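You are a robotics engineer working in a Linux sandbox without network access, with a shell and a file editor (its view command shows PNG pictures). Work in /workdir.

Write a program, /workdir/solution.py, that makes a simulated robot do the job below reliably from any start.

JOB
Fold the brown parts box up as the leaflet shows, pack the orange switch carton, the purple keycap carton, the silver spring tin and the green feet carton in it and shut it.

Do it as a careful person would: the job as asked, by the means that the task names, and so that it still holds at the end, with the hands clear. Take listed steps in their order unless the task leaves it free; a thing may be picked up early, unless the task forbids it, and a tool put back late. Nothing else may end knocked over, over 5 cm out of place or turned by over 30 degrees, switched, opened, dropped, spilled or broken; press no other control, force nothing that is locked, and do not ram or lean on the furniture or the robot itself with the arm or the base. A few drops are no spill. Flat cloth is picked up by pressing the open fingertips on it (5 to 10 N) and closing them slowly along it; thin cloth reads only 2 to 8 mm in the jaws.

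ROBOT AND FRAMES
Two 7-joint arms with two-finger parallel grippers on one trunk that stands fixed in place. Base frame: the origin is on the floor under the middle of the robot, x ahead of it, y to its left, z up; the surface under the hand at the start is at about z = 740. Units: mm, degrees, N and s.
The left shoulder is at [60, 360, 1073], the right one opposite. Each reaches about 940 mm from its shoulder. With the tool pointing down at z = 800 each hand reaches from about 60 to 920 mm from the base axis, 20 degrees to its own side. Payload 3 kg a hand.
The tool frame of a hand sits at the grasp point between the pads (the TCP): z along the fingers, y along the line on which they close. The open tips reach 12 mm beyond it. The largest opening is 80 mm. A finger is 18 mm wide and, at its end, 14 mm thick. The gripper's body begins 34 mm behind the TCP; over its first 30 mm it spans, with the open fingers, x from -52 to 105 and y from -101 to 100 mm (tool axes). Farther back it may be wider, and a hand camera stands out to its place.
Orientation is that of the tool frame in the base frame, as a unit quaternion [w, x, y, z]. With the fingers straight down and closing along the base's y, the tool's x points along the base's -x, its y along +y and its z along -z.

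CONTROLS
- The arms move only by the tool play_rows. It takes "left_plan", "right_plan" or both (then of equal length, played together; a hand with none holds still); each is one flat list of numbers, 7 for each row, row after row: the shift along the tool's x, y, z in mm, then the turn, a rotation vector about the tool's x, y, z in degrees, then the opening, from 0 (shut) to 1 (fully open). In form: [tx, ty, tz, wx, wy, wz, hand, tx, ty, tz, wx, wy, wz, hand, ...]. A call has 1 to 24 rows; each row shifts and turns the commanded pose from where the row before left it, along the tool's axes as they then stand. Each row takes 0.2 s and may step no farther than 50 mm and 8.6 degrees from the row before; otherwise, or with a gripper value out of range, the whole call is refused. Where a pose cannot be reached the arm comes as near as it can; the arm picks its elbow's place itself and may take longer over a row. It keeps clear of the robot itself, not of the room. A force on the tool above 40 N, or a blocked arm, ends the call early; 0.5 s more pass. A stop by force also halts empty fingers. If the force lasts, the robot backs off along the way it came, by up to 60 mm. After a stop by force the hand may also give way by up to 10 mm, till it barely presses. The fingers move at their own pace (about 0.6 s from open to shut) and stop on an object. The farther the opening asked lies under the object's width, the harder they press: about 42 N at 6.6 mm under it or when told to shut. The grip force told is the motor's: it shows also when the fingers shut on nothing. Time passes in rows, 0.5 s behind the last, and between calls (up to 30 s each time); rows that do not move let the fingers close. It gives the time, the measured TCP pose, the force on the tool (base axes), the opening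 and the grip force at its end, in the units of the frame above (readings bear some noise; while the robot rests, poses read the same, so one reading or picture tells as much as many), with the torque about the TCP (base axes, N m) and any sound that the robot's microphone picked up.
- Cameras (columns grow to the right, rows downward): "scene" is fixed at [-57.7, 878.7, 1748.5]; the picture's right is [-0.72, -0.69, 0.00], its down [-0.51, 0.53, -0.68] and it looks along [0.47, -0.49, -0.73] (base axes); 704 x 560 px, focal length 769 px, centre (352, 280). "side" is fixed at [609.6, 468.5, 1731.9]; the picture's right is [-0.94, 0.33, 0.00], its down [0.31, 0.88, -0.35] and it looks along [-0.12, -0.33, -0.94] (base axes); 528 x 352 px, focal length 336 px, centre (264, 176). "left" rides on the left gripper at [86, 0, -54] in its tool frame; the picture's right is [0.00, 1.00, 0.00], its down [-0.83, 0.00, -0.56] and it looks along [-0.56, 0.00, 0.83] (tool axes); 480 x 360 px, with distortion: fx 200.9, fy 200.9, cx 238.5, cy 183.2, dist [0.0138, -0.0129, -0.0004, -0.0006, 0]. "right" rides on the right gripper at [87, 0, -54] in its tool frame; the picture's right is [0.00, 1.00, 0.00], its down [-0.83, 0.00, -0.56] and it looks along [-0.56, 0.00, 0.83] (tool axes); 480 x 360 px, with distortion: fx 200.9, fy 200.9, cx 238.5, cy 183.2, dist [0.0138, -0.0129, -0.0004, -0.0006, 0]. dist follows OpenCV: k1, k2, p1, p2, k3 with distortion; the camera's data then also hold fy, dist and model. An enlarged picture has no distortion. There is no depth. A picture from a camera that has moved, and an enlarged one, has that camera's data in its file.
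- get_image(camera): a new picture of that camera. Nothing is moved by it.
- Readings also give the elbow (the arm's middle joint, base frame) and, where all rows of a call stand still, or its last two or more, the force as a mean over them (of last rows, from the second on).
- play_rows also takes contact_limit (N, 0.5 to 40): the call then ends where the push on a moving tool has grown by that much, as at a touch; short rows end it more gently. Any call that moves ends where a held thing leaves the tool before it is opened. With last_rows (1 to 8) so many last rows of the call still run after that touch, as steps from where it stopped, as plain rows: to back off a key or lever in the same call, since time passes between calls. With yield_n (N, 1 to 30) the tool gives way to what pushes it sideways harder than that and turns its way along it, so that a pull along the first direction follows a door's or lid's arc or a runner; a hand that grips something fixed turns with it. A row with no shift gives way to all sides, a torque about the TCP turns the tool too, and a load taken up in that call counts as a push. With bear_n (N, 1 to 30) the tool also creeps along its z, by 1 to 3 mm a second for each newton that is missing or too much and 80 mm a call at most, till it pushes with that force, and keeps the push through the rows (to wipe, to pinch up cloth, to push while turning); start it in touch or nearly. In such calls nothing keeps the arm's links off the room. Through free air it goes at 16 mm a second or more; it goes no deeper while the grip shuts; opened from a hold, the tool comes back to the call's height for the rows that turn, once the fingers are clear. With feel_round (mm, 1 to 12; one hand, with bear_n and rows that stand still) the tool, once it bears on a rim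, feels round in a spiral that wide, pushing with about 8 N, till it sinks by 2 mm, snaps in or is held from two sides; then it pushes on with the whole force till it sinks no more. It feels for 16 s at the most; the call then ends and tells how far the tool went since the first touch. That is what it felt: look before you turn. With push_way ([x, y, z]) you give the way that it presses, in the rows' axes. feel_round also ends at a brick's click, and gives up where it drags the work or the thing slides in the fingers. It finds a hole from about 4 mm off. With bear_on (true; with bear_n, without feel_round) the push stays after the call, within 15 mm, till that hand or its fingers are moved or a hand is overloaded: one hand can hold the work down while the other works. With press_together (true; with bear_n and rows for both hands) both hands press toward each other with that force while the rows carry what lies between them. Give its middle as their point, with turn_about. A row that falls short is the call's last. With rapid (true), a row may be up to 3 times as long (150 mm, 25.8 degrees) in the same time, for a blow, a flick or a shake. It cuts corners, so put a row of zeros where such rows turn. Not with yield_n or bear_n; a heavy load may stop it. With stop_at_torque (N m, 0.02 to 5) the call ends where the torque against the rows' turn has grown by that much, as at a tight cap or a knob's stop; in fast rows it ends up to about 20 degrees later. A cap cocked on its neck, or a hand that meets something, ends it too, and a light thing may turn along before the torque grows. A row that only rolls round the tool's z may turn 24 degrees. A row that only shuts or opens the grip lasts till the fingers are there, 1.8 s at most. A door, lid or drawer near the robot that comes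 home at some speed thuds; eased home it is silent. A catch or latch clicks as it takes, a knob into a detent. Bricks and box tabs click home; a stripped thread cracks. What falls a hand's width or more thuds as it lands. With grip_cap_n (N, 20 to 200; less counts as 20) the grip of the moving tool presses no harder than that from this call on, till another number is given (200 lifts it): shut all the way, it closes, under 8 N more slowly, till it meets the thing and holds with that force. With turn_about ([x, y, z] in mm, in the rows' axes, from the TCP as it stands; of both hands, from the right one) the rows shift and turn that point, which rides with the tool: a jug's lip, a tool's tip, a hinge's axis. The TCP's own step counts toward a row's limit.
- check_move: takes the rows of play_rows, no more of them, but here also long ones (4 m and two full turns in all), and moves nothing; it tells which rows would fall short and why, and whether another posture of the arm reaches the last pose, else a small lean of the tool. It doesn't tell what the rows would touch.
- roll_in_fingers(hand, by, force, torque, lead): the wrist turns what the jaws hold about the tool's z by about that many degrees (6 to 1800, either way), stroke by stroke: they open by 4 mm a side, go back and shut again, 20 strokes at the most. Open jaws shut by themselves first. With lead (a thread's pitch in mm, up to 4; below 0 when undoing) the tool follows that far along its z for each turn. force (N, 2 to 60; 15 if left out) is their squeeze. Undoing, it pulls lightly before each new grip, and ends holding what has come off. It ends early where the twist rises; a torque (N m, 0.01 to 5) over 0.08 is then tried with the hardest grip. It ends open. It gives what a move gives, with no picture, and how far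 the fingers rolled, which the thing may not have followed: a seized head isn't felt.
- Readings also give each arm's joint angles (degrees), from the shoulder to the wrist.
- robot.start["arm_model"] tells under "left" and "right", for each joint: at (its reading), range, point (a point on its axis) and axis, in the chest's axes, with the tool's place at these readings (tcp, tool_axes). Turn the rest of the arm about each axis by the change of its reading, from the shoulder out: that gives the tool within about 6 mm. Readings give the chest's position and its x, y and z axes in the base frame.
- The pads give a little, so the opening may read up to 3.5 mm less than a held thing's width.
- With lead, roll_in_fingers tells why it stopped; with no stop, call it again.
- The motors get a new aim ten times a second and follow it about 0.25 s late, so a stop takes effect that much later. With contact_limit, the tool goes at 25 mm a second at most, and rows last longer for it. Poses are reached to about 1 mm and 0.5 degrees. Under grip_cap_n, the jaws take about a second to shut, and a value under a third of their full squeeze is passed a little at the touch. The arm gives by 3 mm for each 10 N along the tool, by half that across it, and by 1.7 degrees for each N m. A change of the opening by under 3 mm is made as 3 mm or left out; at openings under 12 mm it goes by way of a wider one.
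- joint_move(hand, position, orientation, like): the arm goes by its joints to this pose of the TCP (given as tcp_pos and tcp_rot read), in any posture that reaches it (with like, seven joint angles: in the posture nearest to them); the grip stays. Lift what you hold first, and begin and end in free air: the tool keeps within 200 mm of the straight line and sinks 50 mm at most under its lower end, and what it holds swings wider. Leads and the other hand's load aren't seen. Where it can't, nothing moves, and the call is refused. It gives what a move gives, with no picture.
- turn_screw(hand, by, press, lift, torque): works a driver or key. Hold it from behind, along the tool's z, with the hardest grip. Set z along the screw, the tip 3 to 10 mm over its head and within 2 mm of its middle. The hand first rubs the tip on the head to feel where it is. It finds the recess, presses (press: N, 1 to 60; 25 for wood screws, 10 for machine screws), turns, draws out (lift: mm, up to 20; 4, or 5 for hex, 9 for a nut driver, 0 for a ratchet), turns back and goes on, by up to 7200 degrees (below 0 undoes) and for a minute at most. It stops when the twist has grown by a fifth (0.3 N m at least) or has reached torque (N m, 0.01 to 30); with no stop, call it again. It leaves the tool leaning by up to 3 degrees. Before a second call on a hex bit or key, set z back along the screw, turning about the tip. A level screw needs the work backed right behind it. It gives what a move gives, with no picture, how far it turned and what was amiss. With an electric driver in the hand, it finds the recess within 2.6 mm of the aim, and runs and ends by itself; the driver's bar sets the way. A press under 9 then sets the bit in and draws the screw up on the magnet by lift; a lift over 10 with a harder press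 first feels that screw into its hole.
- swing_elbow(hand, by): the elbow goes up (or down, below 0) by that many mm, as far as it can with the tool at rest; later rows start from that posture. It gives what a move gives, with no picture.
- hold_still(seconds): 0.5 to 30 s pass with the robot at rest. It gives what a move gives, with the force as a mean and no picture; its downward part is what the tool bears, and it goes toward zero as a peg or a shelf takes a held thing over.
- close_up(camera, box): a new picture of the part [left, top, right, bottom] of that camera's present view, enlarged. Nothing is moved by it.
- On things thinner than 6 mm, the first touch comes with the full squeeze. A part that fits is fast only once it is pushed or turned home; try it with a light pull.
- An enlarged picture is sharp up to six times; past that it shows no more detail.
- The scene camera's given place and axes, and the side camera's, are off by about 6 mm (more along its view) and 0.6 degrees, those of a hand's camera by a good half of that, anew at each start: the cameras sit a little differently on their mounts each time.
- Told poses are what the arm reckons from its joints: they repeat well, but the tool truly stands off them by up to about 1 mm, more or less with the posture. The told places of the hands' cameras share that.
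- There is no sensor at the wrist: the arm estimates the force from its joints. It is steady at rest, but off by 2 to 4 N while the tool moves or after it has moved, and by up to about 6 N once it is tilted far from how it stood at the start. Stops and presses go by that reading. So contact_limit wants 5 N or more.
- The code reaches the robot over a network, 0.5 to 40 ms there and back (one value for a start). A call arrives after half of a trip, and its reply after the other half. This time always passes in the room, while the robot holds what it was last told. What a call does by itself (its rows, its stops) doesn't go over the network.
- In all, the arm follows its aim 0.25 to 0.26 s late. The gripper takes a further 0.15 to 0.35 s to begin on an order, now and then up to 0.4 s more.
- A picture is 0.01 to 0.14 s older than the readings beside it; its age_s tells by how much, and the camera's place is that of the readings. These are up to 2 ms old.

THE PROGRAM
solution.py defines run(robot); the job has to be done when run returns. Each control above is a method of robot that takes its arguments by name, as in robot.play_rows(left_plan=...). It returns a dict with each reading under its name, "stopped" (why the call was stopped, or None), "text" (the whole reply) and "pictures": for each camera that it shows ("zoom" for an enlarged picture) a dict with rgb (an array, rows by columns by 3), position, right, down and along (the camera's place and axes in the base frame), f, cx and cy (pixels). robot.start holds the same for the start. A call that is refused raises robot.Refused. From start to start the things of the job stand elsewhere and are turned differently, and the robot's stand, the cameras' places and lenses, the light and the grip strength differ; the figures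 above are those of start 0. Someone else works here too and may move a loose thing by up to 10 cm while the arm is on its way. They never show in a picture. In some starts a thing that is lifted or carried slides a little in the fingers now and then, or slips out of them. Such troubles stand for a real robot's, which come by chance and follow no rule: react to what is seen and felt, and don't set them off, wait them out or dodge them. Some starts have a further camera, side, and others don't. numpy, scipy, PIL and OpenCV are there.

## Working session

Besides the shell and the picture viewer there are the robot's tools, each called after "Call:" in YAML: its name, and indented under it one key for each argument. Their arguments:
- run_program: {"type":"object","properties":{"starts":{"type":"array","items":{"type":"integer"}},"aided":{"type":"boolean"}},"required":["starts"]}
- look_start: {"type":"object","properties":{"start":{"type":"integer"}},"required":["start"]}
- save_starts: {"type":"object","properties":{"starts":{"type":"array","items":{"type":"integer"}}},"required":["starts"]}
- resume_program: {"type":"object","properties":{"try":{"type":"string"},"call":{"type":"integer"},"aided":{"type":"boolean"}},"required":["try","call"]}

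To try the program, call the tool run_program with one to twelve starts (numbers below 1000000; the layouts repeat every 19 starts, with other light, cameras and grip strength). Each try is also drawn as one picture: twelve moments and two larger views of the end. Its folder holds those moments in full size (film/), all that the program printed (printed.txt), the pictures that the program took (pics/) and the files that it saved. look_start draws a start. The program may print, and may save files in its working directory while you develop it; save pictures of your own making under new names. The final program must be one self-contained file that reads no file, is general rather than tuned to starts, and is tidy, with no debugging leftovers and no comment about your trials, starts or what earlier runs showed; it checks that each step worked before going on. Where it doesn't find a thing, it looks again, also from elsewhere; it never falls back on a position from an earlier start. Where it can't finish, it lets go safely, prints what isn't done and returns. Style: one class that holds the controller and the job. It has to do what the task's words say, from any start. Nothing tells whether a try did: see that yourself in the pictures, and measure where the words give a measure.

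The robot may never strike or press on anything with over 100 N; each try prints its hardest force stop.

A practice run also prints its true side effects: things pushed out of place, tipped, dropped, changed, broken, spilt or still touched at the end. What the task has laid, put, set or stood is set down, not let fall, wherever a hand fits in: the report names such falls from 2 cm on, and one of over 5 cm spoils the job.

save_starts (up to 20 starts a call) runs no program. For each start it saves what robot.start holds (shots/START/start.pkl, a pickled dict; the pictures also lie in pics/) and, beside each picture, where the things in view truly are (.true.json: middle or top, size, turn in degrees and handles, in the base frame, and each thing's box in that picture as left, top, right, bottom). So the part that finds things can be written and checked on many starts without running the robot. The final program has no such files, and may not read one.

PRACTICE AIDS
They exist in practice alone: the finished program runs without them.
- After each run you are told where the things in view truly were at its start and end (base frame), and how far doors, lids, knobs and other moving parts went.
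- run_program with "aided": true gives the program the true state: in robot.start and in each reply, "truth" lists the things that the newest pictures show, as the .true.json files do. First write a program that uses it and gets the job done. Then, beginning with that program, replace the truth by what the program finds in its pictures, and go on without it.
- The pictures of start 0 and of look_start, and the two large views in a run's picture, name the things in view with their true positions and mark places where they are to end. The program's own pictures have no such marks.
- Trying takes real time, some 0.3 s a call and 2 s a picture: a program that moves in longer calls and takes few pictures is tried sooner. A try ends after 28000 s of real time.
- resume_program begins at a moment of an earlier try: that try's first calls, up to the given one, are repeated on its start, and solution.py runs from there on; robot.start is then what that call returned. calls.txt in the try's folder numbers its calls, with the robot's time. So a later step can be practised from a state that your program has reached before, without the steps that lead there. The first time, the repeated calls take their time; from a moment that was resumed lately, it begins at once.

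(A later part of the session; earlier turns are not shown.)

```bash
cd /workdir && cat src/e_fold.py
```

```text
    def regroup(self):
        """Let go and bring each arm to its own side in its plain posture."""
        self.let_go()
        for hand in HANDS:
            with suppress(Setback):
                self.settle(hand, self.aside(hand))

    # ---------------------------------------------------------------- holding and moving the box

    @staticmethod
    def reach(hand, pose):
        """How far the wrist is from the shoulder in a base-frame pose; the arm is straight at 719."""
        along = pose[1][:, 2]
        back = vec(60, 360 * HANDS[hand], 1073) - pose[0] + WRIST * along
        return np.hypot(np.linalg.norm(np.cross(back, along)) - 88, back @ along)

    def strain(self, hand, pose, nearest=250):
        """How near a base-frame pose comes to the limits of the arm; over 0 it is hardly within them."""
        reach = self.reach(hand, pose)
        return max(reach - 700, nearest - reach, 3 * (abs(self.wrist(hand, pose)[2]) - 155))

    def pin(self, hand, pose):
        self.approach(hand, pose)
        self.move(hand, [shifted(pose, 4 * Z)])
        free = self.force(hand)[2]
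        self.move(hand, [shifted(pose, -0.5 * Z)], 1)
        self.move(hand, [shifted(pose, -9 * Z)], 2)
        push = max(self.force(hand)[2] - free, 10)
        self.nudge(hand, -Z * np.clip(9 * (23 / push - 1), 0, 5), step=2)

    def unpin(self, hand, height=88):
        self.nudge(hand, (self.lag(hand)[2] + 5) * Z, step=3)
        self.rise(hand, height)

    @staticmethod
    def on_side(s, tilt, y=0, lean=0, camera=270):
        """The pose that pinches the side wall at s, which stands at the angle `tilt`."""
        out, up = 25 * circle(tilt)
        return tip((s * (96.5 + out), y, CARD / 2 + up), rot(Y, s * (90 - tilt)) @ tool(camera, 90, lean), 0)

    @staticmethod
    def on_front(camera=0):
        return tip((0, -58.2, 27), tool(camera), 0)

    def pinch(self, hand, pose, thickness=CARD, opening=48, press=0):
        """Come down along the fingers round a wall, grip it and press it down by `press`."""
        back = shifted(pose, -35 * pose[1][:, 2], opening)
        self.approach(hand, back)
        self.move(hand, [back, shifted(pose, 0, opening)], 25)
        self.move(hand, [pose])
        if not max(0.6, thickness - 4) < self.width(hand) < thickness + 4:
            raise Setback('the fingers missed the card')
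        if press:
            self.move(hand, [shifted(pose, -press * Z)], 1.5)

    def unpinch(self, hand, opening=40, press=0):
        if press:
            self.nudge(hand, press * Z)
        self.nudge(hand, opening=opening)
        self.nudge(hand, -40 * self.aim[hand][1][:, 2])
        self.rise(hand)

    def is_at(self, place):
        return np.abs(self.box[:2] - place[:2]).max() < 15 and abs(wrap(self.box[2] - place[2])) < 6

    def slide(self, place, grips, thickness):
        """Slide the box toward a place by the (hand, pose) that gets it farthest, clear of leaflet and tray."""
        middle = vec(0, 45, 0)
        a, b = self.at(middle), self.at(middle, place)
        stations = []
        for t in np.linspace(0, 1, 31):
            yaw = self.box[2] + t * wrap(place[2] - self.box[2])
            box = vec(*(a + (b - a) * t - rot(Z, yaw) @ middle)[:2], yaw)
            corners = np.vstack(self.panels(box, self.angle))
            dodge = vec(min(0, self.leaflet - corners[:, 0].max()), max(0, self.tray + 12 - corners[:, 1].min()), 0)
            stations.append(box + dodge * min(1, 6 * t))

        def within_reach(grip):
            hand, pose = grip
            return list(itertools.takewhile(lambda box: self.strain(hand, self.to_base(pose, box)) < 0, stations))

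        hand, pose = grip = max(grips, key=lambda grip: len(within_reach(grip)))
        way = within_reach(grip)
        if len(way) < 2:
            raise Impasse('the box is out of reach')
        self.stand_aside(other(hand))
        self.pinch(hand, pose, thickness)
        self.play({hand: [self.to_base(shifted(pose, 3 * Z), box) for box in way]}, 15)
        self.box = way[-1]
        self.unpinch(hand, press=-3)

    def slide_by_side(self, place):
        sides = [(name, s) for name, s in (('left', -1), ('right', 1)) if self.angle[f'{name} side'] > 60]
        self.slide(place, [(hand, self.on_side(s, self.angle[f'{name} side'], camera=camera))
                           for name, s in sides for hand in (name, other(name)) for camera in (270, 90)], CARD)

    def slide_by_front(self, place):
        self.slide(place, [(hand, self.on_front(camera)) for hand in ('right', 'left') for camera in (0, 180)], 10)

    # ---------------------------------------------------------------- folding

    def stand_up(self, names):
        """Raise and crease one of these flat panels, with the hands in the roles that give them most room."""
        role = next((role for role in self.roles(names) if self.can_play(self.rehearsal(role))), None)
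        if role is None:
            raise Impasse(f'the arms cannot get at the {" or the ".join(names)}')
        self.tried.append(role)
        holder = other(role.worker)
        self.stand_aside(holder)
        self.hover(role.worker, self.waiting(role), 130)
        if self.angle[role.name] < 28:
            self.pin(holder, self.pinning(role, 68))
            self.angle[role.name] = 42
            self.lift_edge(role)
            self.unpin(holder, 30)
        self.pin(holder, self.pinning(role, 30))
        self.angle[role.name] = 81 if 'side' in role.name else 90
        self.crease(role)
        self.unpin(holder)

    def roles(self, names):
        """The ways to raise these panels, the best first. The holder can only slant while nothing stands."""
        stances = [(0, 0)]
        if max(self.angle.values()) < 60:
            stances += [(slant, y) for slant in (60, -60) for y in (0, 35, -35)]
        roles = [Role(name, worker, camera, slant, y if 'side' in name else 182) for name in names
                 for worker in HANDS for camera in (270, 90) for slant, y in stances]
        roles = [role for role in roles if not role.slant or abs(self.pinning(role, 68)[0][1]) < 40]
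        return sorted(roles, key=self.room, reverse=True)

    def rehearsal(self, role):
        """The chief poses of raising a panel in order, each with its hand."""
        worker, holder = role.worker, other(role.worker)
        moves = [(holder, self.to_box(self.aside(holder))), (worker, shifted(self.waiting(role), 118 * Z))]
        if self.angle[role.name] < 28:
            clear = shifted(self.on_edge(role, role.length + 45, 0), 76 * Z)
            moves += [(holder, shifted(self.pinning(role, 68), 70 * Z)), (holder, self.pinning(role, 68)),
                      (worker, clear), (worker, self.on_edge(role, role.length + 6, 0)),
                      (worker, self.on_edge(role, 0, 45, 6, 44)), (worker, clear)]
        return moves + [(holder, self.pinning(role, 30)), (worker, shifted(self.beside(role, 10), 56 * Z)),
                        (worker, self.beside(role)), (worker, self.on_face(role, 160)),
                        (worker, shifted(self.on_face(role, 75), 40 * Z))]

    def room(self, role):
        """How well a role suits: arms apart and well within their limits, a free table, not tried in vain."""
        moves = [(hand, self.to_base(pose)) for hand, pose in self.rehearsal(role)]
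        last = dict(moves[:-1])
        arms = [np.linspace((60, 360 * side), (last[hand][0] - WRIST * last[hand][1][:, 2])[:2], 20)
                for hand, side in HANDS.items()]
        apart = np.linalg.norm(arms[0][:, None] - arms[1], axis=2).min()
        strain = max(self.strain(hand, pose, 330) for hand, pose in moves)
        landing = self.at(self.on_edge(role, role.length + 60, 0)[0])
        crowded = max(0, self.edge + 10 - landing[0], self.tray + 15 - landing[1], landing[0] + 60 - self.leaflet)
        repeats = sum(1 + (tried[:2] == role[:2]) + (tried == role) for tried in self.tried if tried.name == role.name)
        cramped = 3 * max(0, 50 - apart) + 3 * max(0, strain) + 0.1 * max(strain, -100) + 10 * crowded
        skew = 0.3 * abs(role.slant) + 0.3 * abs(role.y) + 0.1 * abs(self.wrist(*moves[1])[2])
        return apart + 2 * self.angle[role.name] - cramped - skew - 25 * repeats

    def waiting(self, role):
        camera = role.camera if self.angle[role.name] < 28 else role.outward
        return tip((role.sign * 195, role.y, 0), tool(camera), OPEN)

    @staticmethod
    def pinning(role, x):
        """The pose in which the holder's fingertips touch the flat card, x from its middle on the far side."""
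        away = role.outward + 180 + role.slant
        y = min(role.y, 170)
        x, lean = (62, 21) if role.slant else (x, 15)
        spot = vec(-role.sign * x, y + 42 * heading(away)[1], CARD + 8.5 * circle(lean)[1])
        return tip(spot, tool(away, away, lean), 48)

    @staticmethod
    def on_edge(role, out, up, lean=2.5, opening=OPEN):
        """The pose in which the worker's outer pad is so far out from the panel's crease and so high."""
        spot = role.crease + vec(role.sign * out, 0, up)
        return pad(spot, tool(role.camera, role.outward, lean), opening, role.outward)

    @staticmethod
    def on_face(role, angle):
        """The pose in which the worker's shut fingers push on the outside of the panel at this angle."""
        out, (c, n) = heading(role.outward), circle(angle)
        spot = role.crease + vec(0, 4, CARD / 2) + (37 if 'side' in role.name else 31) * (c * out + n * Z)
        return against(spot, n * out - c * Z, tool(role.outward, role.outward, 15))

    @staticmethod
    def beside(role, off=0):
        """The pose in which the worker's shut fingers stand just under the edge of the half-raised panel."""
        spot = role.crease + vec(role.sign * (role.length + 2 + off), 4, CARD / 2 + 0.4 * role.length)
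        return against(spot, heading(role.outward), tool(role.outward, role.outward, 15))

    def lift_edge(self, role):
        """Press a pad against the edge of a flat panel and carry the edge up round its crease, twice."""
        hand, s, length, at = role.worker, role.sign, role.length, partial(self.on_edge, role)

        def arc(radius, angles, **how):
            return [at(radius * circle(a)[0], table + radius * circle(a)[1], **how) for a in angles]

        self.hover(hand, at(length + 45, 0))
        self.move(hand, [at(length + 6, 15), at(length + 6, 5)])
        self.move(hand, [at(length + 6, -1.5)], 1)
        table = self.lag(hand)[2] - 1.5
        radius = length - 4.5
        self.move(hand, [at(length + 6, table - 1), at(radius, table - 1)], 1)
        radius -= np.clip(1.3 * (4.8 - s * self.lag(hand)[0]), 0, 4)
        self.move(hand, [at(radius, table + up) for up in (-1, -1, 1, 3)] + arc(radius, range(8, 41, 4)), 5)
        narrow = {'lean': 6, 'opening': 44}
        self.move(hand, [at(length + 7, 30)] + [at(length + 7, up, **narrow) for up in (30, 30, 8)], 8)
        radius = length - 5.5
        self.move(hand, [at(length + 6, table + 3, **narrow)], 3)
        for _ in range(4):
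            self.move(hand, [at(radius, table + 3, **narrow)], 2)
            if s * self.lag(hand)[0] > 1.2:
                break
            self.box[:2] = self.at(-2 * s * X)[:2]
        self.move(hand, arc(radius, range(8, 81, 4), **narrow), 3)
        self.wait(4)
        self.move(hand, arc(radius + 3, (70, 60, 50), **narrow) + [at(length + 5, 0.7 * length, **narrow)], 8)
        self.hover(hand, at(length + 45, 0, opening=0))

    def crease(self, role):
        """Push a raised panel well past upright and hold it there, so that it springs back to upright."""
        hand, peak = role.worker, 140 if 'side' in role.name else 154
        self.hover(hand, self.beside(role, 10))
        self.move(hand, [shifted(self.beside(role, 10), 25 * Z), self.beside(role)])
        self.move(hand, [self.on_face(role, angle) for angle in np.linspace(38, peak, 16)], 6)
        self.wait(7)
        self.move(hand, [self.on_face(role, angle) for angle in np.linspace(peak, 75, 10)], 10)
        self.rise(hand)

    def fold_ears(self, side):
        """Pinch each ear of a side and turn it in round its crease, while the other hand holds the other side."""
        s, holder = -HANDS[side], other(side)
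        c, n = circle(83)
        up, inward = vec(s * c, 0, n), vec(-s * n, 0, c)

        def at(t, angle, opening=0, back=0):
            along = t * Y * circle(angle)[0] + inward * circle(angle)[1]
            R = np.column_stack([-along, np.cross(up, along), -up])
            return tip(vec(s * 96.5, t * 58, CARD / 2) + 39 * along + (32 + back) * up, R, opening)

        self.pinch(holder, self.on_side(-s, 77), press=3)
        for t, name in ((-1, f'{side} front ear'), (1, f'{side} back ear')):
            start = self.angle[name]
            if start < 65:
                self.pinch(side, at(t, start), opening=32)
                self.angle[name] = 85
                self.move(side, [at(t, a) for a in np.linspace(start, 145, 19)[1:]])
                self.wait(8)
                self.move(side, [at(t, a) for a in np.linspace(145, 85, 9)[1:]])
                self.unpinch(side, 28)
        self.unpinch(holder, press=3)

    def start_front_wall(self):
        """Tip the box over its front crease for a while, so that the front wall stands up a little after.

        The hand bears down over that crease and drags it on, so the box rolls over even if it turns in the fingers.
        """
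        grip = shifted(self.on_side(1, 88, y=-44, lean=30), 7 * Z)
        crease = PANELS['front wall'][1]

        def tipped(angle, push=1):
            by = np.interp(angle, (30, 59), (0, 14)) * Y + np.interp(angle, (3, 15, 45, 59), (0, 6, 6, 3)) * Z
            return crease + rot(X, angle) @ (grip[0] - crease) - push * by, rot(X, angle) @ grip[1], 0

        self.pinch('right', grip)
        self.angle['front wall'] = 30
        self.move('right', [tipped(angle) for angle in np.linspace(5, 59, 12)])
        self.wait(8)
        self.move('right', [tipped(angle, 0) for angle in np.linspace(54, 0, 10)])
        self.unpinch('right')

    @staticmethod
    def astride(y, z, opening, lean=0):
        """The pose with a finger on each side of the front wall and the inner pad's end at (y, z)."""
        return pad((50, y, z), tool(0, 270, lean), opening, 90)

    def rolling(self, total, wall, off=0, opening=None):
        """The pose in which a pad bears on the inner wall when the three front creases add up to `total`."""
        def way(angle):
            return circle(180 - angle)

        radius = np.interp(total, [28, 60, 100, 130, 160, 190, 215, 270], [26, 33, 36, 32, 31, 34, 39, 41])
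        lean, normal = np.interp(total, [190, 250], [25, 0]), -way(total + 90)
        y, z = (vec(-61.5, 1.5) + 49.3 * way(wall) + 6.7 * way((wall + total) / 2) + radius * way(total)
                + normal * (off + 1.5 + max(0, -13.5 * circle(lean) @ normal)))
        return self.astride(y, z, opening or (48 if total < 190 else min(48, (y + 65) / circle(lean)[0])), lean)

    def way_to_roll(self):
        """The poses that lead to where rolling begins, and the front wall's angle and the creases' total there.

        An inner wall that already hangs over would drag the ears along, so then the outer finger first stands it up.
        """
        wall, hook = self.angle['front wall'], self.angle['wall top'] + self.angle['inner wall']
        if wall + hook < 55:
            return [self.astride(y, 32, 48, 25) for y in (-180, -160)], 28, 28
        if hook < 88:
            return [self.rolling(wall + hook, wall, off, 68) for off in (25, 12, 3)], wall, wall + hook
        out, up = 49.3 * circle(wall)
        spots = [(-69.5 - out, up - 10, OPEN)] + [(-64.5, 38, opening) for opening in range(80, 47, -4)]
        return [pad((50, y, z), tool(0, 270, 25), opening, 270) for y, z, opening in spots], 89, 190

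    def lock_front_wall(self):
        """Roll front wall, wall top and inner wall over the ears with one finger, then press the tabs home."""
        entry, wall, bent = self.way_to_roll()
        totals = np.arange(max(bent, 40), 246, 5)
        upright = np.clip(bent + 2 * (89 - wall), bent + 10, max(200, bent + 20))
        walls = 89 - (89 - wall) * np.clip((upright - totals) / (upright - bent), 0, 1) ** 1.35
        self.pinch('left', self.on_side(-1, 88, y=10, lean=30), press=3)
        self.approach('right', entry[0], 88 if bent < 55 else 100)
        self.angle.update(LOCKED)
        self.move('right', entry, 45 if bent < 55 else 10)
        self.move('right', list(map(self.rolling, totals, walls)), 5, may_lose=True)
        if any(self.press_tabs() for _ in range(3)):
            self.locked = LOCKED
            self.move('right', [self.astride(-44, 14, 28)], 4, may_lose=True)
        else:
            self.move('right', [self.rolling(total, 89, 12, OPEN) for total in range(245, 184, -15)], 8, may_lose=True)
        self.unpinch('left', press=3)
        self.hover('left', self.to_box(self.lookout('left')))
        self.rise('right')

    def press_tabs(self):
        """Squeeze the double wall upright, ease the grip so that the pads can slide, and bear down on its top.

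        The hand rises while it squeezes, which keeps the tabs from digging into the floor.
        """
        self.clicks = 0
        self.move('right', [self.astride(-40, 11, 26)] * 4, 3, may_lose=True)
        for z in range(12, 28, 3):
            self.move('right', [self.astride(-58, z, 0)] * 5, 3, may_lose=True)
            if self.width('right') < 11:
                break
        else:
            return False
        self.wait(1)
        eased = max(0, min(self.width('right'), 9.4) - 1.3)
        self.nudge('right', opening=eased, may_lose=True)
        self.move('right', [shifted(self.astride(-58, 4, 0), 0, eased)], 1.5, may_lose=True)
        for _ in range(8):
            self.nudge('right', -2 * Z, step=1, may_lose=True)
            if self.force('right')[2] > 26:
                break
        return self.clicks > 0

    @staticmethod
    def on_lid(back, lid, along=113):
        """The point so far along the lid when back wall and lid are folded by these angles."""
        return vec(0, *(vec(61.5, 1.5) + 49 * circle(back) + along * circle(back + lid)))

    def fold_back_wall(self, peak):
        """Tip the box over its back crease by `peak` for a while, bearing down so that the crease stays put."""
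        grip = shifted(self.on_side(-1, 89, y=36, lean=-35), 7 * Z)
        crease = PANELS['back wall'][1]

        def tipped(angle, push=1):
            by = push * np.interp(angle, (3, 20), (0, 7)) * Z
            return crease + rot(X, -angle) @ (grip[0] - crease) - by, rot(X, -angle) @ grip[1], 0

        self.stand_aside('right')
        self.pinch('left', grip)
        self.angle['back wall'] = 0.55 * peak - 10
        self.move('left', [tipped(angle) for angle in np.arange(5, peak + 1, 5)])
        self.wait(4)
        self.move('left', [tipped(angle, 0) for angle in np.arange(peak - 5, -1, -5)])
        self.unpinch('left')

    def crease_flap(self):
        """Take the flap between the fingers and turn it over, while swinging the lid open by it."""
        def bite(lid, flap, opening=0, back=0):
            crease = vec(-45, 61.5, 1.5) + 161 * vec(0, *circle(lid))
            return tip(crease + (24 + back) * vec(0, *circle(flap)), tool(180, 90, 90 - flap), opening)

        lid = self.angle['back wall'] + 0.7 * self.angle['lid']
        flap = sum(self.angle[name] for name in ('back wall', 'lid', 'lid flap'))
        self.stand_aside('left')
        self.pinch('right', self.on_front(), 10, 40)
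        self.hover('left', bite(lid, flap, OPEN, 70), 230)
        self.move('left', [bite(lid, flap, OPEN, back) for back in (70, 0)], 20)
        self.move('left', [bite(lid, flap)])
        if self.width('left') < 0.6:
            raise Setback('the fingers missed the flap')
        self.angle.update({'back wall': 15, 'lid': 0, 'lid flap': 60})
        self.move('left', [bite(*angles) for angles in np.linspace((lid, flap), (8, 110), 16)[1:]])
        self.wait(5)
        self.move('left', [bite(*angles) for angles in np.linspace((8, 110), (16, 78), 7)[1:]])
        self.unpinch('left')
        self.unpinch('right')

    def seat_tabs(self):
        """Press on the inner edge of the wall top over both tabs, which every grip on that wall draws up a little."""
        self.stand_aside('left')
        self.pin('right', tip((0, -50.5, 51), tool(270), OPEN))
        self.wait(3)
        if self.lag('right')[2] < 6:
            raise Setback('the fingers missed the wall top')
        self.angle.update({'wall top': 90, 'inner wall': 89.5})
        self.unpin('right')

    def standing(self, *names, least):
        return lambda: all(self.angle[name] > least for name in names)

    def bring(self, place):
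        slide = self.slide_by_front if self.locked else self.slide_by_side
        self.achieve('slide the box into place', partial(self.is_at, place), partial(slide, place))

    def fold_walls(self):
        sides = ['left side', 'right side']
        place = vec(min(max(490, self.edge + 175), self.leaflet - 265), max(200, self.tray + 180), -90)
        self.achieve('raise a side', lambda: max(self.angle[name] for name in sides) > 70,
                     lambda: self.stand_up(sides), 6)
        for name in sides:
            self.bring(place)
            self.achieve(f'raise the {name}', self.standing(name, least=70), partial(self.stand_up, [name]))
        for side in HANDS:
            self.bring(place)
            self.achieve(f'fold the {side} ears in', self.standing(f'{side} front ear', f'{side} back ear', least=64),
                         partial(self.fold_ears, side))
        self.achieve('start the front wall', self.standing('front wall', least=22), self.start_front_wall)
        self.bring(place)
        self.achieve('lock the front wall', lambda: self.locked, self.lock_front_wall)

    def fold_lid(self):
        across = vec(max(500, self.edge + 140), max(150, self.tray + 135), -25)
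        self.bring(across)
        self.achieve('fold the back wall', self.standing('back wall', least=30), partial(self.fold_back_wall, 95))
        self.achieve('fold the flap', self.standing('lid flap', least=40), self.crease_flap)
        for name in ('left lid wing', 'right lid wing'):
            self.bring(vec(max(455, self.edge + 85), max(180, self.tray + 175), -90))
            self.achieve(f'raise the {name}', self.standing(name, least=84), partial(self.stand_up, [name]))
        self.bring(across)
        self.achieve('lift the lid off the table', self.standing('back wall', least=12),
                     partial(self.fold_back_wall, 55))
        self.achieve('seat the tabs', self.standing('wall top', least=85), self.seat_tabs)
```

```bash
cd /workdir && cat src/c_vision.py src/d_watch.py
```

```text
    # ---------------------------------------------------------------- seeing

    def photograph(self, hand):
        """A picture without distortion, with the parts that the robot hides marked."""
        picture = self.call('get_image', camera=hand)['pictures'][hand]
        K = np.array([[picture['f'], 0, picture['cx']], [0, picture.get('fy', picture['f']), picture['cy']], [0, 0, 1]])
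        rgb = np.asarray(picture['rgb'], np.float32)
        maps = cv2.initUndistortRectifyMap(K, np.asarray(picture.get('dist', np.zeros(5)), float), None, K,
                                           rgb.shape[1::-1], cv2.CV_32FC1)
        view = {'hand': hand, 'K': K, 'eye': vec(*picture['position']),
                'axes': np.array([picture[key] for key in ('right', 'down', 'along')], float),
                'rgb': cv2.remap(rgb, *maps, cv2.INTER_LINEAR, borderMode=cv2.BORDER_REPLICATE)}
        robot = []
        for which in HANDS:
            point, R, opening = self.measured(which)
            parts = gripper(opening)
            if which != hand:
                parts += [block((-55, 110), (-20, 20), (-90, -42)), block((-70, 70), (-70, 90), (-360, -108))]
            robot += [part @ R.T + point for part in parts]
        view['hidden'] = cv2.dilate(self.silhouette(view, robot), np.ones((9, 9), np.uint8)) > 0
        if hand not in self.white:
            self.white[hand] = self.table_colour(view)
        return self.classify(view)

    def classify(self, view):
        """Add three maps: 'plain' is 1 on the table and 0 on card in any shade, 'card' marks the brown pixels,
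        'cover' those where no outline can be made out."""
        red, green, blue = np.moveaxis(view['rgb'] / self.white[view['hand']], -1, 0)
        view['plain'] = ((blue - 0.62 * red) / 0.38).astype(np.float32)
        red, green, blue = (cv2.GaussianBlur(c, (0, 0), 0.8) for c in (red, green, blue))
        warmth = (red - blue) / (red + green + blue + 0.05)
        view['card'] = (warmth > 0.065) & (warmth < 0.33) & (green < red) & (green > blue) & (red > 0.12)
        view['cover'] = view['hidden'] | (np.maximum(red, blue) < 0.4) & ~view['card']
        return view

    def table_colour(self, view):
        spots = block(np.arange(400, 760, 6), np.arange(-350, 560, 6), [TABLE])
        rgb = self.sample(view, view['rgb'], spots)[self.visible(view, spots)]
        warmth = (rgb[:, 0] - rgb[:, 2]) / (rgb.sum(1) + 1)
        grey = (warmth > -0.08) & (warmth < 0.1) & (rgb.min(1) > 60)
        if grey.sum() < 100:
            raise Setback('the table is not in view')
        return np.median(rgb[grey & (warmth <= np.percentile(warmth[grey], 70))], 0)

    def to_camera(self, view, points, mount=None):
        mount = self.mount[view['hand']] if mount is None else mount
        return ((points - view['eye']) @ view['axes'].T - mount[:3]) @ rot(mount[3:])

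    def project(self, view, points, mount=None):
        local = self.to_camera(view, points, mount)
        return (local / np.maximum(local[..., 2:], 1e-3)) @ view['K'][:2].T

    @staticmethod
    def lookup(image, pixels, outside=0):
        """An image's values at pixel coordinates of any shape."""
        flat = np.clip(pixels, -9999, 9999).astype(np.float32).reshape(-1, 2)
        rows = np.resize(flat, (len(flat) // 1000 + 1, 1000, 2))
        values = cv2.remap(image.astype(np.float32), rows, None, cv2.INTER_LINEAR, borderValue=outside)
        return values.reshape(-1, *image.shape[2:])[:len(flat)].reshape(pixels.shape[:-1] + image.shape[2:])

    def sample(self, view, image, points):
        return self.lookup(image, self.project(view, points))

    def visible(self, view, points):
        return self.sample(view, ~view['hidden'], points) > 0.99

    def rim(self, view, solid):
        """The corners of a convex solid's outline in a view, as weights of the solid's own corners."""
        depth = self.to_camera(view, solid)[:, 2] - 15
        own = np.eye(len(solid))
        weights = [*own[depth > 0], *((depth[i] * own[j] - depth[j] * own[i]) / (depth[i] - depth[j])
                                      for i in np.flatnonzero(depth > 0) for j in np.flatnonzero(depth <= 0))]
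        if len(weights) < 3:
            return own[:0]
        weights = np.array(weights)
        pixels = self.project(view, weights @ solid).astype(np.float32)
        return weights[cv2.convexHull(pixels, returnPoints=False).ravel()]

    def silhouette(self, view, solids):
        mask = np.zeros(view['rgb'].shape[:2], np.uint8)
        for solid in solids:
            corners = self.rim(view, solid) @ solid
            if len(corners) > 2:
                cv2.fillPoly(mask, [np.round(8 * self.project(view, corners)).astype(np.int32)], 1, shift=3)
        return mask

    def outline(self, view, solids, cover):
        """Spots along the visible outline of solids, as weights of all their corners, and its normals."""
        starts = np.cumsum([0, *map(len, solids)])
        spots, normals = [np.zeros((0, starts[-1]))], [np.zeros((0, 2))]
        for solid, start in zip(solids, starts):
            rim = self.rim(view, solid)
            pixels = self.project(view, rim @ solid)
            for i in range(len(rim)):
                count = round(np.linalg.norm((rim[i] - rim[i - 1]) @ solid) / 4)
                du, dv = pixels[i] - pixels[i - 1]
                if count and np.hypot(du, dv) > 1:
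                    t = (np.arange(count)[:, None] + 0.5) / count
                    spots.append(np.zeros((count, starts[-1])))
                    spots[-1][:, start:start + len(solid)] = rim[i - 1] + (rim[i] - rim[i - 1]) * t
                    normals.append(np.tile(vec(dv, -du) / np.hypot(du, dv), (count, 1)))
        spots, normals = np.vstack(spots), np.vstack(normals)
        across = self.project(view, spots @ np.vstack(solids))[:, None] + normals[:, None] * vec(-3, 2, 4)[:, None]
        free = (self.lookup(self.silhouette(view, solids), across[:, 1:]) < 0.3).all(1)
        free &= (self.lookup(cover, across, outside=1) < 0.01).all(1)
        return spots[free], normals[free]

    def edges(self, image, pixels, normals, reach):
        """How far along each normal the image steps up from about 0 toward 1; NaN where it does not."""
        offsets = np.arange(-reach - 2.5, reach + 2.6, 0.5)
        line = self.lookup(image, pixels[:, None] + normals[:, None] * offsets[:, None], outside=np.nan)
        inside, outside, slope = line[:, :-10], line[:, 10:], line[:, 7:-3] - line[:, 3:-7]
        offsets = offsets[5:-5]
        good = (outside - inside > 0.3) & (inside < 0.45 * outside)
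        merit = np.where(good, np.nan_to_num(slope) * (1 - 0.3 * (offsets / reach) ** 2), 0)
        near = np.abs(offsets - offsets[merit.argmax(1), None]) < 1.1
        weight = np.where(near, np.maximum(np.nan_to_num(slope), 0) ** 3, 0)
        return np.where(merit.max(1) > 0.12, weight @ offsets / (weight.sum(1) + 1e-9), np.nan)

    def fit(self, views, shape, start, spread, image='plain', reaches=(9, 5, 3, 3), mounts=False):
        """Adjust the values of shape(values), a list of convex solids, till its outline lies on the edges.

        With `mounts` the last twelve values are the errors of the two cameras' mounts.
        Gives the values and, for each view, how many outline spots were found and how many looked for.
        """
        def mount(values, view):
            return values[-12:].reshape(2, 6)[list(HANDS).index(view['hand'])] if mounts else None

        start, spread = np.array(start, float), np.array(spread, float)
        values = start.copy()
        for reach in reaches:
            solids = shape(values)
            trials = [(trial, np.vstack(shape(trial))) for trial in values + 0.05 * np.eye(len(values))]
            slopes, misses, tally = [np.zeros((0, len(values)))], [[]], []
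            for view in views:
                spots, normals = self.outline(view, solids, view['cover'])
                pixels = self.project(view, spots @ np.vstack(solids))
                miss = self.edges(view[image], pixels, normals, reach)
                found = np.isfinite(miss)
                moves = [((self.project(view, spots[found] @ corners, mount(trial, view)) - pixels[found])
                          * normals[found]).sum(1) / 0.05 for trial, corners in trials]
                slopes.append(np.array(moves).T)
                misses.append(miss[found])
                tally.append(((np.abs(miss[found]) < 1.5).sum(), len(miss)))
            slope, miss, change = np.vstack(slopes), np.concatenate(misses), np.zeros(len(values))
            for scale in (reach / 2, reach / 4, reach / 6):
                weight = 0.4 / (1 + ((miss - slope @ change) / scale) ** 2)
                change = np.linalg.solve(slope.T * weight @ slope + np.diag(spread ** -2),
                                         slope.T @ (weight * miss) + (start - values) / spread ** 2)
            values += change
            if mounts:
                self.mount = dict(zip(HANDS, values[-12:].reshape(2, 6).copy()))
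        return values, np.array(tally)

    def panels(self, box, angle):
        """The corners of all panels in the base frame."""
        placed = {'floor': (rot(Z, box[2]), vec(*box[:2], TABLE))}
        for name, (parent, crease, azimuth, _) in list(PANELS.items())[1:]:
            R, origin = placed[parent]
            fold = rot(heading(azimuth - 90), angle.get(name, 0))
            placed[name] = R @ fold, origin + R @ (crease - fold @ crease)
        return [PANELS[name][3] @ R.T + origin for name, (R, origin) in placed.items()]

    def fit_box(self, views, spread=(6, 6, 3), reaches=(9, 5, 3, 3)):
        """The box's place and the angles of its raised panels, with the tally of the fit."""
        raised = [name for name in CREASES if self.angle[name] > 0 and name not in self.locked]

        def shape(values):
            return self.panels(values, {**self.angle, **dict(zip(raised, values[3:]))})

        values, tally = self.fit(views, shape, [*self.box, *(self.angle[name] for name in raised)],
                                 [*spread, *[4] * len(raised)], reaches=reaches)
        return values[:3], dict(zip(raised, np.maximum(values[3:], 0))), tally.sum(0)

    def mismatch(self, views, angle):
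        """How many pixels tell against the box having these angles."""
        solids = self.panels(self.box, {**self.angle, **angle})
        return sum(((self.silhouette(view, solids) != view['card']) & ~view['hidden']).sum() for view in views)

    def search(self, views, masks, shape, near, level, cell, half, turns):
        """The place (x, y, yaw) where the shadows that shape(place) casts from the cameras cover the masks best."""
        xs, ys = np.arange(200, 950, cell), np.arange(-450, 750, cell)
        xs, ys = (np.pad(v, half, 'reflect', reflect_type='odd') for v in (xs, ys))
        spots = block(xs, ys, [level]).reshape(len(xs), len(ys), 3)
        on_table = (spots[..., 0] > self.edge + 15) & (spots[..., 0] < self.leaflet + 10)
        maps = [((2 * self.sample(view, mask, spots) - 1) * self.visible(view, spots) * on_table).astype(np.float32)
                for view, mask in zip(views, masks)]
        best = -np.inf
        for yaw in turns:
            score = 0
            for view, seen in zip(views, maps):
                shadow = np.zeros((2 * half + 1, 2 * half + 1), np.uint8)
                for solid in shape((*near, yaw)):
                    rays = solid - view['eye']
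                    cast = (view['eye'] + rays * (level - view['eye'][2]) / rays[:, 2:])[:, :2]
                    corners = np.round((cast - near)[:, ::-1] / cell + half).astype(np.int32)
                    cv2.fillPoly(shadow, [cv2.convexHull(corners)], 1)
                pattern = 2.0 * shadow - cv2.dilate(shadow, np.ones((half // 5 | 1,) * 2, np.uint8))
                score = score + cv2.matchTemplate(seen, pattern.astype(np.float32), cv2.TM_CCORR)
            i, j = np.unravel_index(score.argmax(), score.shape)
            if score[i, j] > best:
                best, place = score[i, j], vec(xs[i + half], ys[j + half], yaw)
        return place

    def search_box(self, views):
        return self.search(views, [view['card'] for view in views], lambda box: self.panels(box, self.angle),
                           vec(520, 200) if self.box is None else self.box[:2], TABLE, 5, 69, range(-180, 180, 3))

    def coloured(self, view, name):
        """The pixels that have a part's colour; those of the tin are grey and do not blend into the table."""
        rgb = cv2.GaussianBlur(view['rgb'], (0, 0), 0.8)
        hue, saturation, _ = cv2.split(cv2.cvtColor(rgb / self.white[view['hand']], cv2.COLOR_RGB2HSV))
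        if PARTS[name].hues:
            low, high = PARTS[name].hues
            brown = (hue > 26) & (hue < 50) & (rgb[..., 0] < 235)
            return (saturation > 0.13) & ((hue - low) % 360 < high - low) & ~brown
        span = view['K'][0, 0] * PARTS[name].size[0] / (view['eye'][2] - TABLE - 20)
        grey = saturation < 0.13
        shade = gaussian_filter(rgb[..., 1] * grey, 3) / (gaussian_filter(1.0 * grey, 3) + 1e-6)
        even = grey & ~binary_dilation(grey & (np.abs(rgb[..., 1] - shade) > 6))
        _, areas = cv2.connectedComponents(even.astype(np.uint8), connectivity=4)
        table = even & (np.bincount(areas.ravel())[areas] > 2 * span ** 2)
        return binary_opening(grey & ~table, iterations=2)

    def cover(self, view, point):
        """The pixels where the robot, or a panel that stands before a point, hides what lies there."""
        before = [panel for panel in self.panels(self.box, self.angle)
                  if np.prod((np.array([view['eye'], point]) - panel[0]) @ (panel[len(panel) // 2] - panel[0])) < 0]
        return view['hidden'] | (self.silhouette(view, before) > 0)

    def set_off(self, view, solid):
        """Add the map 'ground', 0 for the colours inside a solid's outline and 1 for those round it; set 'cover'."""
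        view['cover'] = self.cover(view, solid.mean(0))
        mask = self.silhouette(view, [solid])
        ring = cv2.dilate(mask, np.ones((25, 25))) - cv2.dilate(mask, np.ones((5, 5)))
        bins = tuple(np.moveaxis(view['rgb'].clip(0, 255).astype(int) // 8, -1, 0))
        shares = []
        for area in (cv2.erode(mask, np.ones((5, 5))), ring):
            counts = np.zeros((32, 32, 32))
            np.add.at(counts, bins, area * ~view['cover'])
            shares.append(gaussian_filter(counts, 1.0)[bins] / (counts.sum() + 1) + 1e-6)
        view['ground'] = (shares[1] / sum(shares)).astype(np.float32)
        return (mask > 0) & ~view['cover']

    def fit_part(self, views, name, place):
        """A part's (x, y, yaw, level) fitted from near `place`, or None if it is not seen there."""
        spread = [6, 6, 6 if PARTS[name].hues else 0.1, 2 if len(views) > 1 else 0.1]
        for reaches in ((8, 5), (4, 3), (3, 3)):
            areas = [self.set_off(view, top_face(name, *place)) for view in views]
            place, tally = self.fit(views, lambda values: [top_face(name, *values)], place, spread, 'ground', reaches)
        found, sought = tally.sum(0)
        share = np.mean([self.coloured(view, name)[area].sum() / (area.sum() + 1) for view, area in zip(views, areas)])
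        return place if found > 0.65 * sought + 3 and share > 0.2 else None

    def search_part(self, views, name, near):
        part = PARTS[name]
        masks = [self.coloured(view, name) for view in views]
        for _ in range(3):
            rough = self.search(views, masks, lambda place: [top_face(name, *place)], near,
                                TABLE + CARD + part.size[2], 2.5, 30, range(0, 180, 10) if part.hues else [0])
            place = self.fit_part(views, name, (*rough, TABLE + CARD))
            if place is not None:
                return place
            for view, mask in zip(views, masks):
                mask &= self.silhouette(view, [top_face(name, *rough)]) == 0
        return None

    def fit_upset(self, views, masks, name, near, stance, level):
        """How well a part that rests about like `stance` on `level` covers the masks, and how it then lies."""
        corners = body(name, 0, stance)
        lit = slice(None) if PARTS[name].hues else corners[:, 2] > 8
        height = level + corners[:, 2].max()

        def pose(place, change=(0,) * 6):
            return vec(*place[:2], height) + change[:3], rot(change[3:], 2) @ rot(Z, place[2]) @ stance

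        place = self.search(views, masks, lambda place: [body(name, *pose(place))[lit]], near, height, 2.5, 40,
                            range(0, 180, 15))
        votes = [(mask - 0.4) * ~self.cover(view, pose(place)[0]) for view, mask in zip(views, masks)]

        def cost(change):
            solid = body(name, *pose(place, change))
            agreement = sum(vote[self.silhouette(view, [solid[lit]]) > 0].sum() for view, vote in zip(views, votes))
            return 30 * abs(min(solid[:, 2]) - level) ** 0.7 + 2 * np.hypot(*change[3:5]) - agreement

        best = np.zeros(6)
        for step in (10, 6, 3):
            options = {'initial_simplex': best + step * np.eye(7, 6), 'maxfev': 200}
            best = minimize(cost, best, method='Nelder-Mead', options=options).x
        return -cost(best), pose(place, best)

    def search_upset(self, views, name, near):
        """The middle and the axes of a part that may stand, lean or lie on something, or None if it is not seen."""
        masks = [self.coloured(view, name) for view in views]
        rests = [(np.eye(3), 0), (np.eye(3), 20), (rot(X, 90), 0), (rot(Y, 90), 0)]
        merit, pose = max((self.fit_upset(views, masks, name, near, stance, TABLE + CARD + up) for stance, up in rests),
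                          key=lambda fit: fit[0])
        return pose if merit > (400 if PARTS[name].hues else 80) else None

    # ---------------------------------------------------------------- keeping track of the box

    def lookout(self, hand, middle=None, camera=90, toward=90, lean=15, offset=(0, 190)):
        """A pose high on the hand's own side from which its camera sees the box; given for the left hand."""
        side = HANDS[hand]
        x, y = np.clip(self.at((0, 45, 0))[:2] if middle is None else middle, (420, 60), (620, 330))
        return vec(x + offset[0], y + side * offset[1], TABLE + 230), tool(side * camera, side * toward, lean), OPEN

    def look(self, **how):
        self.travel({hand: self.lookout(hand, **how) for hand in HANDS}, 130)
        return [self.photograph(hand) for hand in HANDS]

    def aside(self, hand):
        return self.lookout(hand, (450, 220), offset=(0, 370))

    def stand_aside(self, hand):
        self.travel({hand: self.aside(hand)}, 130)

    def survey(self):
        """Look for the flat blank from one place after another."""
        for middle in ((520, 200), (520, 200), (460, 60), (600, 330), (600, 60), (460, 330)):
            try:
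                return self.measure_blank(middle)
            except Setback as why:
                print(f'looking for the blank: {why}')
                self.regroup()
        raise Impasse('the flat blank was not found')

    def measure_blank(self, middle):
        """Find the blank, and from it the errors of the cameras' mounts and the free part of the table."""
        self.mount = {hand: np.zeros(6) for hand in HANDS}
        self.box = self.search_box(self.look(middle=middle))
        self.settle_arms()
        views = (self.look() + self.look(camera=180, toward=60, lean=25, offset=(-30, 140))
                 + self.look(camera=0, toward=130, lean=30, offset=(20, 140)))
        values, tally = self.fit(views, lambda values: self.panels(values, self.angle),
                                 [*self.box, *np.zeros(12)], [20, 20, 5, *[4, 4, 4, 0.5, 0.5, 0.5] * 2],
                                 reaches=(14, 9, 6, 4, 3, 3), mounts=True)
        if (tally[:, 0] <= 0.6 * tally[:, 1] + 20).any():
            raise Setback('its outline was not made out')
        self.box = values[:3]
        self.measure_table(views)
        self.travel({hand: self.lookout(hand) for hand in HANDS}, 130)
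        self.settle_arms()

    def map_table(self, views):
        """The axes of a grid on the table, and which of its cells beside the box are seen, are taken, are blue."""
        xs, ys = np.arange(150, 1000, 5), np.arange(-400, 520, 5)
        spots = block(xs, ys, [TABLE]).reshape(len(xs), len(ys), 3)
        known, taken, blue = np.zeros((3, *spots.shape[:2]), bool)
        for view in views:
            rgb = self.sample(view, view['rgb'], spots) / self.white[view['hand']]
            warmth = (rgb[..., 0] - rgb[..., 2]) / (rgb.sum(-1) + 0.05)
            own = cv2.dilate(self.silhouette(view, self.panels(self.box, self.angle)), np.ones((9, 9), np.uint8))
            seen = self.visible(view, spots) & (self.sample(view, own, spots) == 0)
            known |= seen
            taken |= seen & ((np.abs(warmth) > 0.08) | (rgb.max(-1) < 0.35))
            blue |= seen & (warmth < -0.15) & (rgb[..., 2] > 0.2)
        return xs, ys, known, binary_opening(taken, np.ones((3, 3))), binary_opening(blue, np.ones((3, 3)))

    def measure_table(self, views):
        """Where the table's front edge is, and how near the leaflet and the tray come."""
        xs, ys, _, taken, blue = self.map_table(views)
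        across = (taken & ~blue)[:, (ys > 40) & (ys < 400)].T
        self.edge = np.percentile([xs[row & (xs < 480)].max(initial=150) for row in across], 75)
        self.leaflet = np.percentile([xs[row & (xs > self.edge + 400)].min(initial=1000) for row in across], 15) - 25
        i, j = np.nonzero(blue & (xs[:, None] > self.edge) & (xs[:, None] < self.leaflet) & (ys < 200))
        tray = np.column_stack([xs[i], ys[j]])
        self.tray = tray[:, 1].max(initial=-100)
        self.tray_middle = np.median(tray, 0) if len(tray) else vec(520, -170)

    def free_spot(self, views, near, on_tray):
        """A spot with bare table or tray all round it, handy for the right arm and not far from `near`."""
        xs, ys, known, taken, blue = self.map_table(views)
        x, y = np.meshgrid(xs, ys, indexing='ij')
        room = 5 * distance_transform_edt((blue if on_tray else known & ~taken) & (x > self.edge) & (x < self.leaflet))
        handy = (self.bearing('right', (x, y))[0] > 440) & (x < 700) & (y > -300) & (y < self.box[1])
        best = np.argmax(40 * handy + np.minimum(room, 90) - 0.05 * np.hypot(x - near[0], y - near[1]))
        return vec(x.flat[best], y.flat[best], TABLE)

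    def read_box(self, views, unsure):
        """Fit the box with the `unsure` angles as expected and as searched for; keep the better fit if it is good."""
        self.box = self.fit_box(views, (15, 15, 6), (16, 10, 6, 3))[0]
        expected = dict(self.angle)
        fits = [(*self.fit_box(views, reaches=(5, 3, 3)), expected, -20)]
        for name in unsure:
            self.angle[name] = min(range(0, 121, 5), key=lambda a: self.mismatch(views, {name: a})
                                   + abs(a - expected[name]))
        fits.append((*self.fit_box(views, reaches=(12, 7, 4, 3)), self.angle, 0))
        box, refined, (found, sought), angle, _ = max(fits, key=lambda fit: 2 * fit[2][0] - fit[2][1] + fit[4])
        good = found > 0.7 * sought + 40
        self.box, self.angle = box, {**angle, **refined} if good else expected
        return good

    def inspect(self, worked=()):
        """Look at the box from both sides and update its place and its angles, above all those just worked on."""
        loose = [name for name in CREASES if name not in self.locked]
        for middle in (None, None, (520, 200), (460, 60), (600, 330)):
            try:
                views = self.look(middle=middle)
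                for attempt, unsure in enumerate((worked, worked, loose)):
                    if attempt == 1:
                        self.box = self.search_box(views)
                    if self.read_box(views, [name for name in unsure if name in loose]):
                        self.settle_arms()
                        return
            except Setback as why:
                print(f'looking at the box: {why}')
                self.regroup()
        raise Impasse('the box was lost from sight')

    def approach(self, hand, pose, height=88):
        """Go over a box-frame pose and, before a step first touches the box, make sure that it has not moved."""
        self.hover(hand, pose, height)
        if self.untouched:
            box, _, (found, sought) = self.fit_box([self.photograph(which) for which in HANDS], (2, 2, 0.7))
            if found < 0.4 * sought or np.linalg.norm(box - self.box) > 4.5:
                raise Setback('the box has moved')
            self.untouched = False

    def achieve(self, what, done, work, tries=4):
        """Repeat a step until the box is seen to be as `done` asks. The step notes the angles that it aims for."""
        for _ in range(tries):
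            if done():
                return
            before, self.untouched = dict(self.angle), True
            try:
                work()
            except Setback as why:
                print(f'{what}: {why}')
                self.let_go()
            self.inspect([name for name in CREASES if self.angle[name] != before[name]])
        if not done():
            raise Impasse(f'could not {what}')

    def let_go(self):
        """Open the fingers where they are and lift both hands clear, the left one first."""
        for hand in HANDS:
            wide = min(OPEN, self.width(hand) + 14) if self.locked else OPEN
            for by, opening in ((0, wide), (15, None), (70, None)):
                try:
                    if self.aim[hand][0][2] < TABLE + 225 or not by:
                        self.nudge(hand, by * Z, opening, step=10)
                except Setback as why:
                    print(f'while letting go: {why}')
            self.resync(hand)
```

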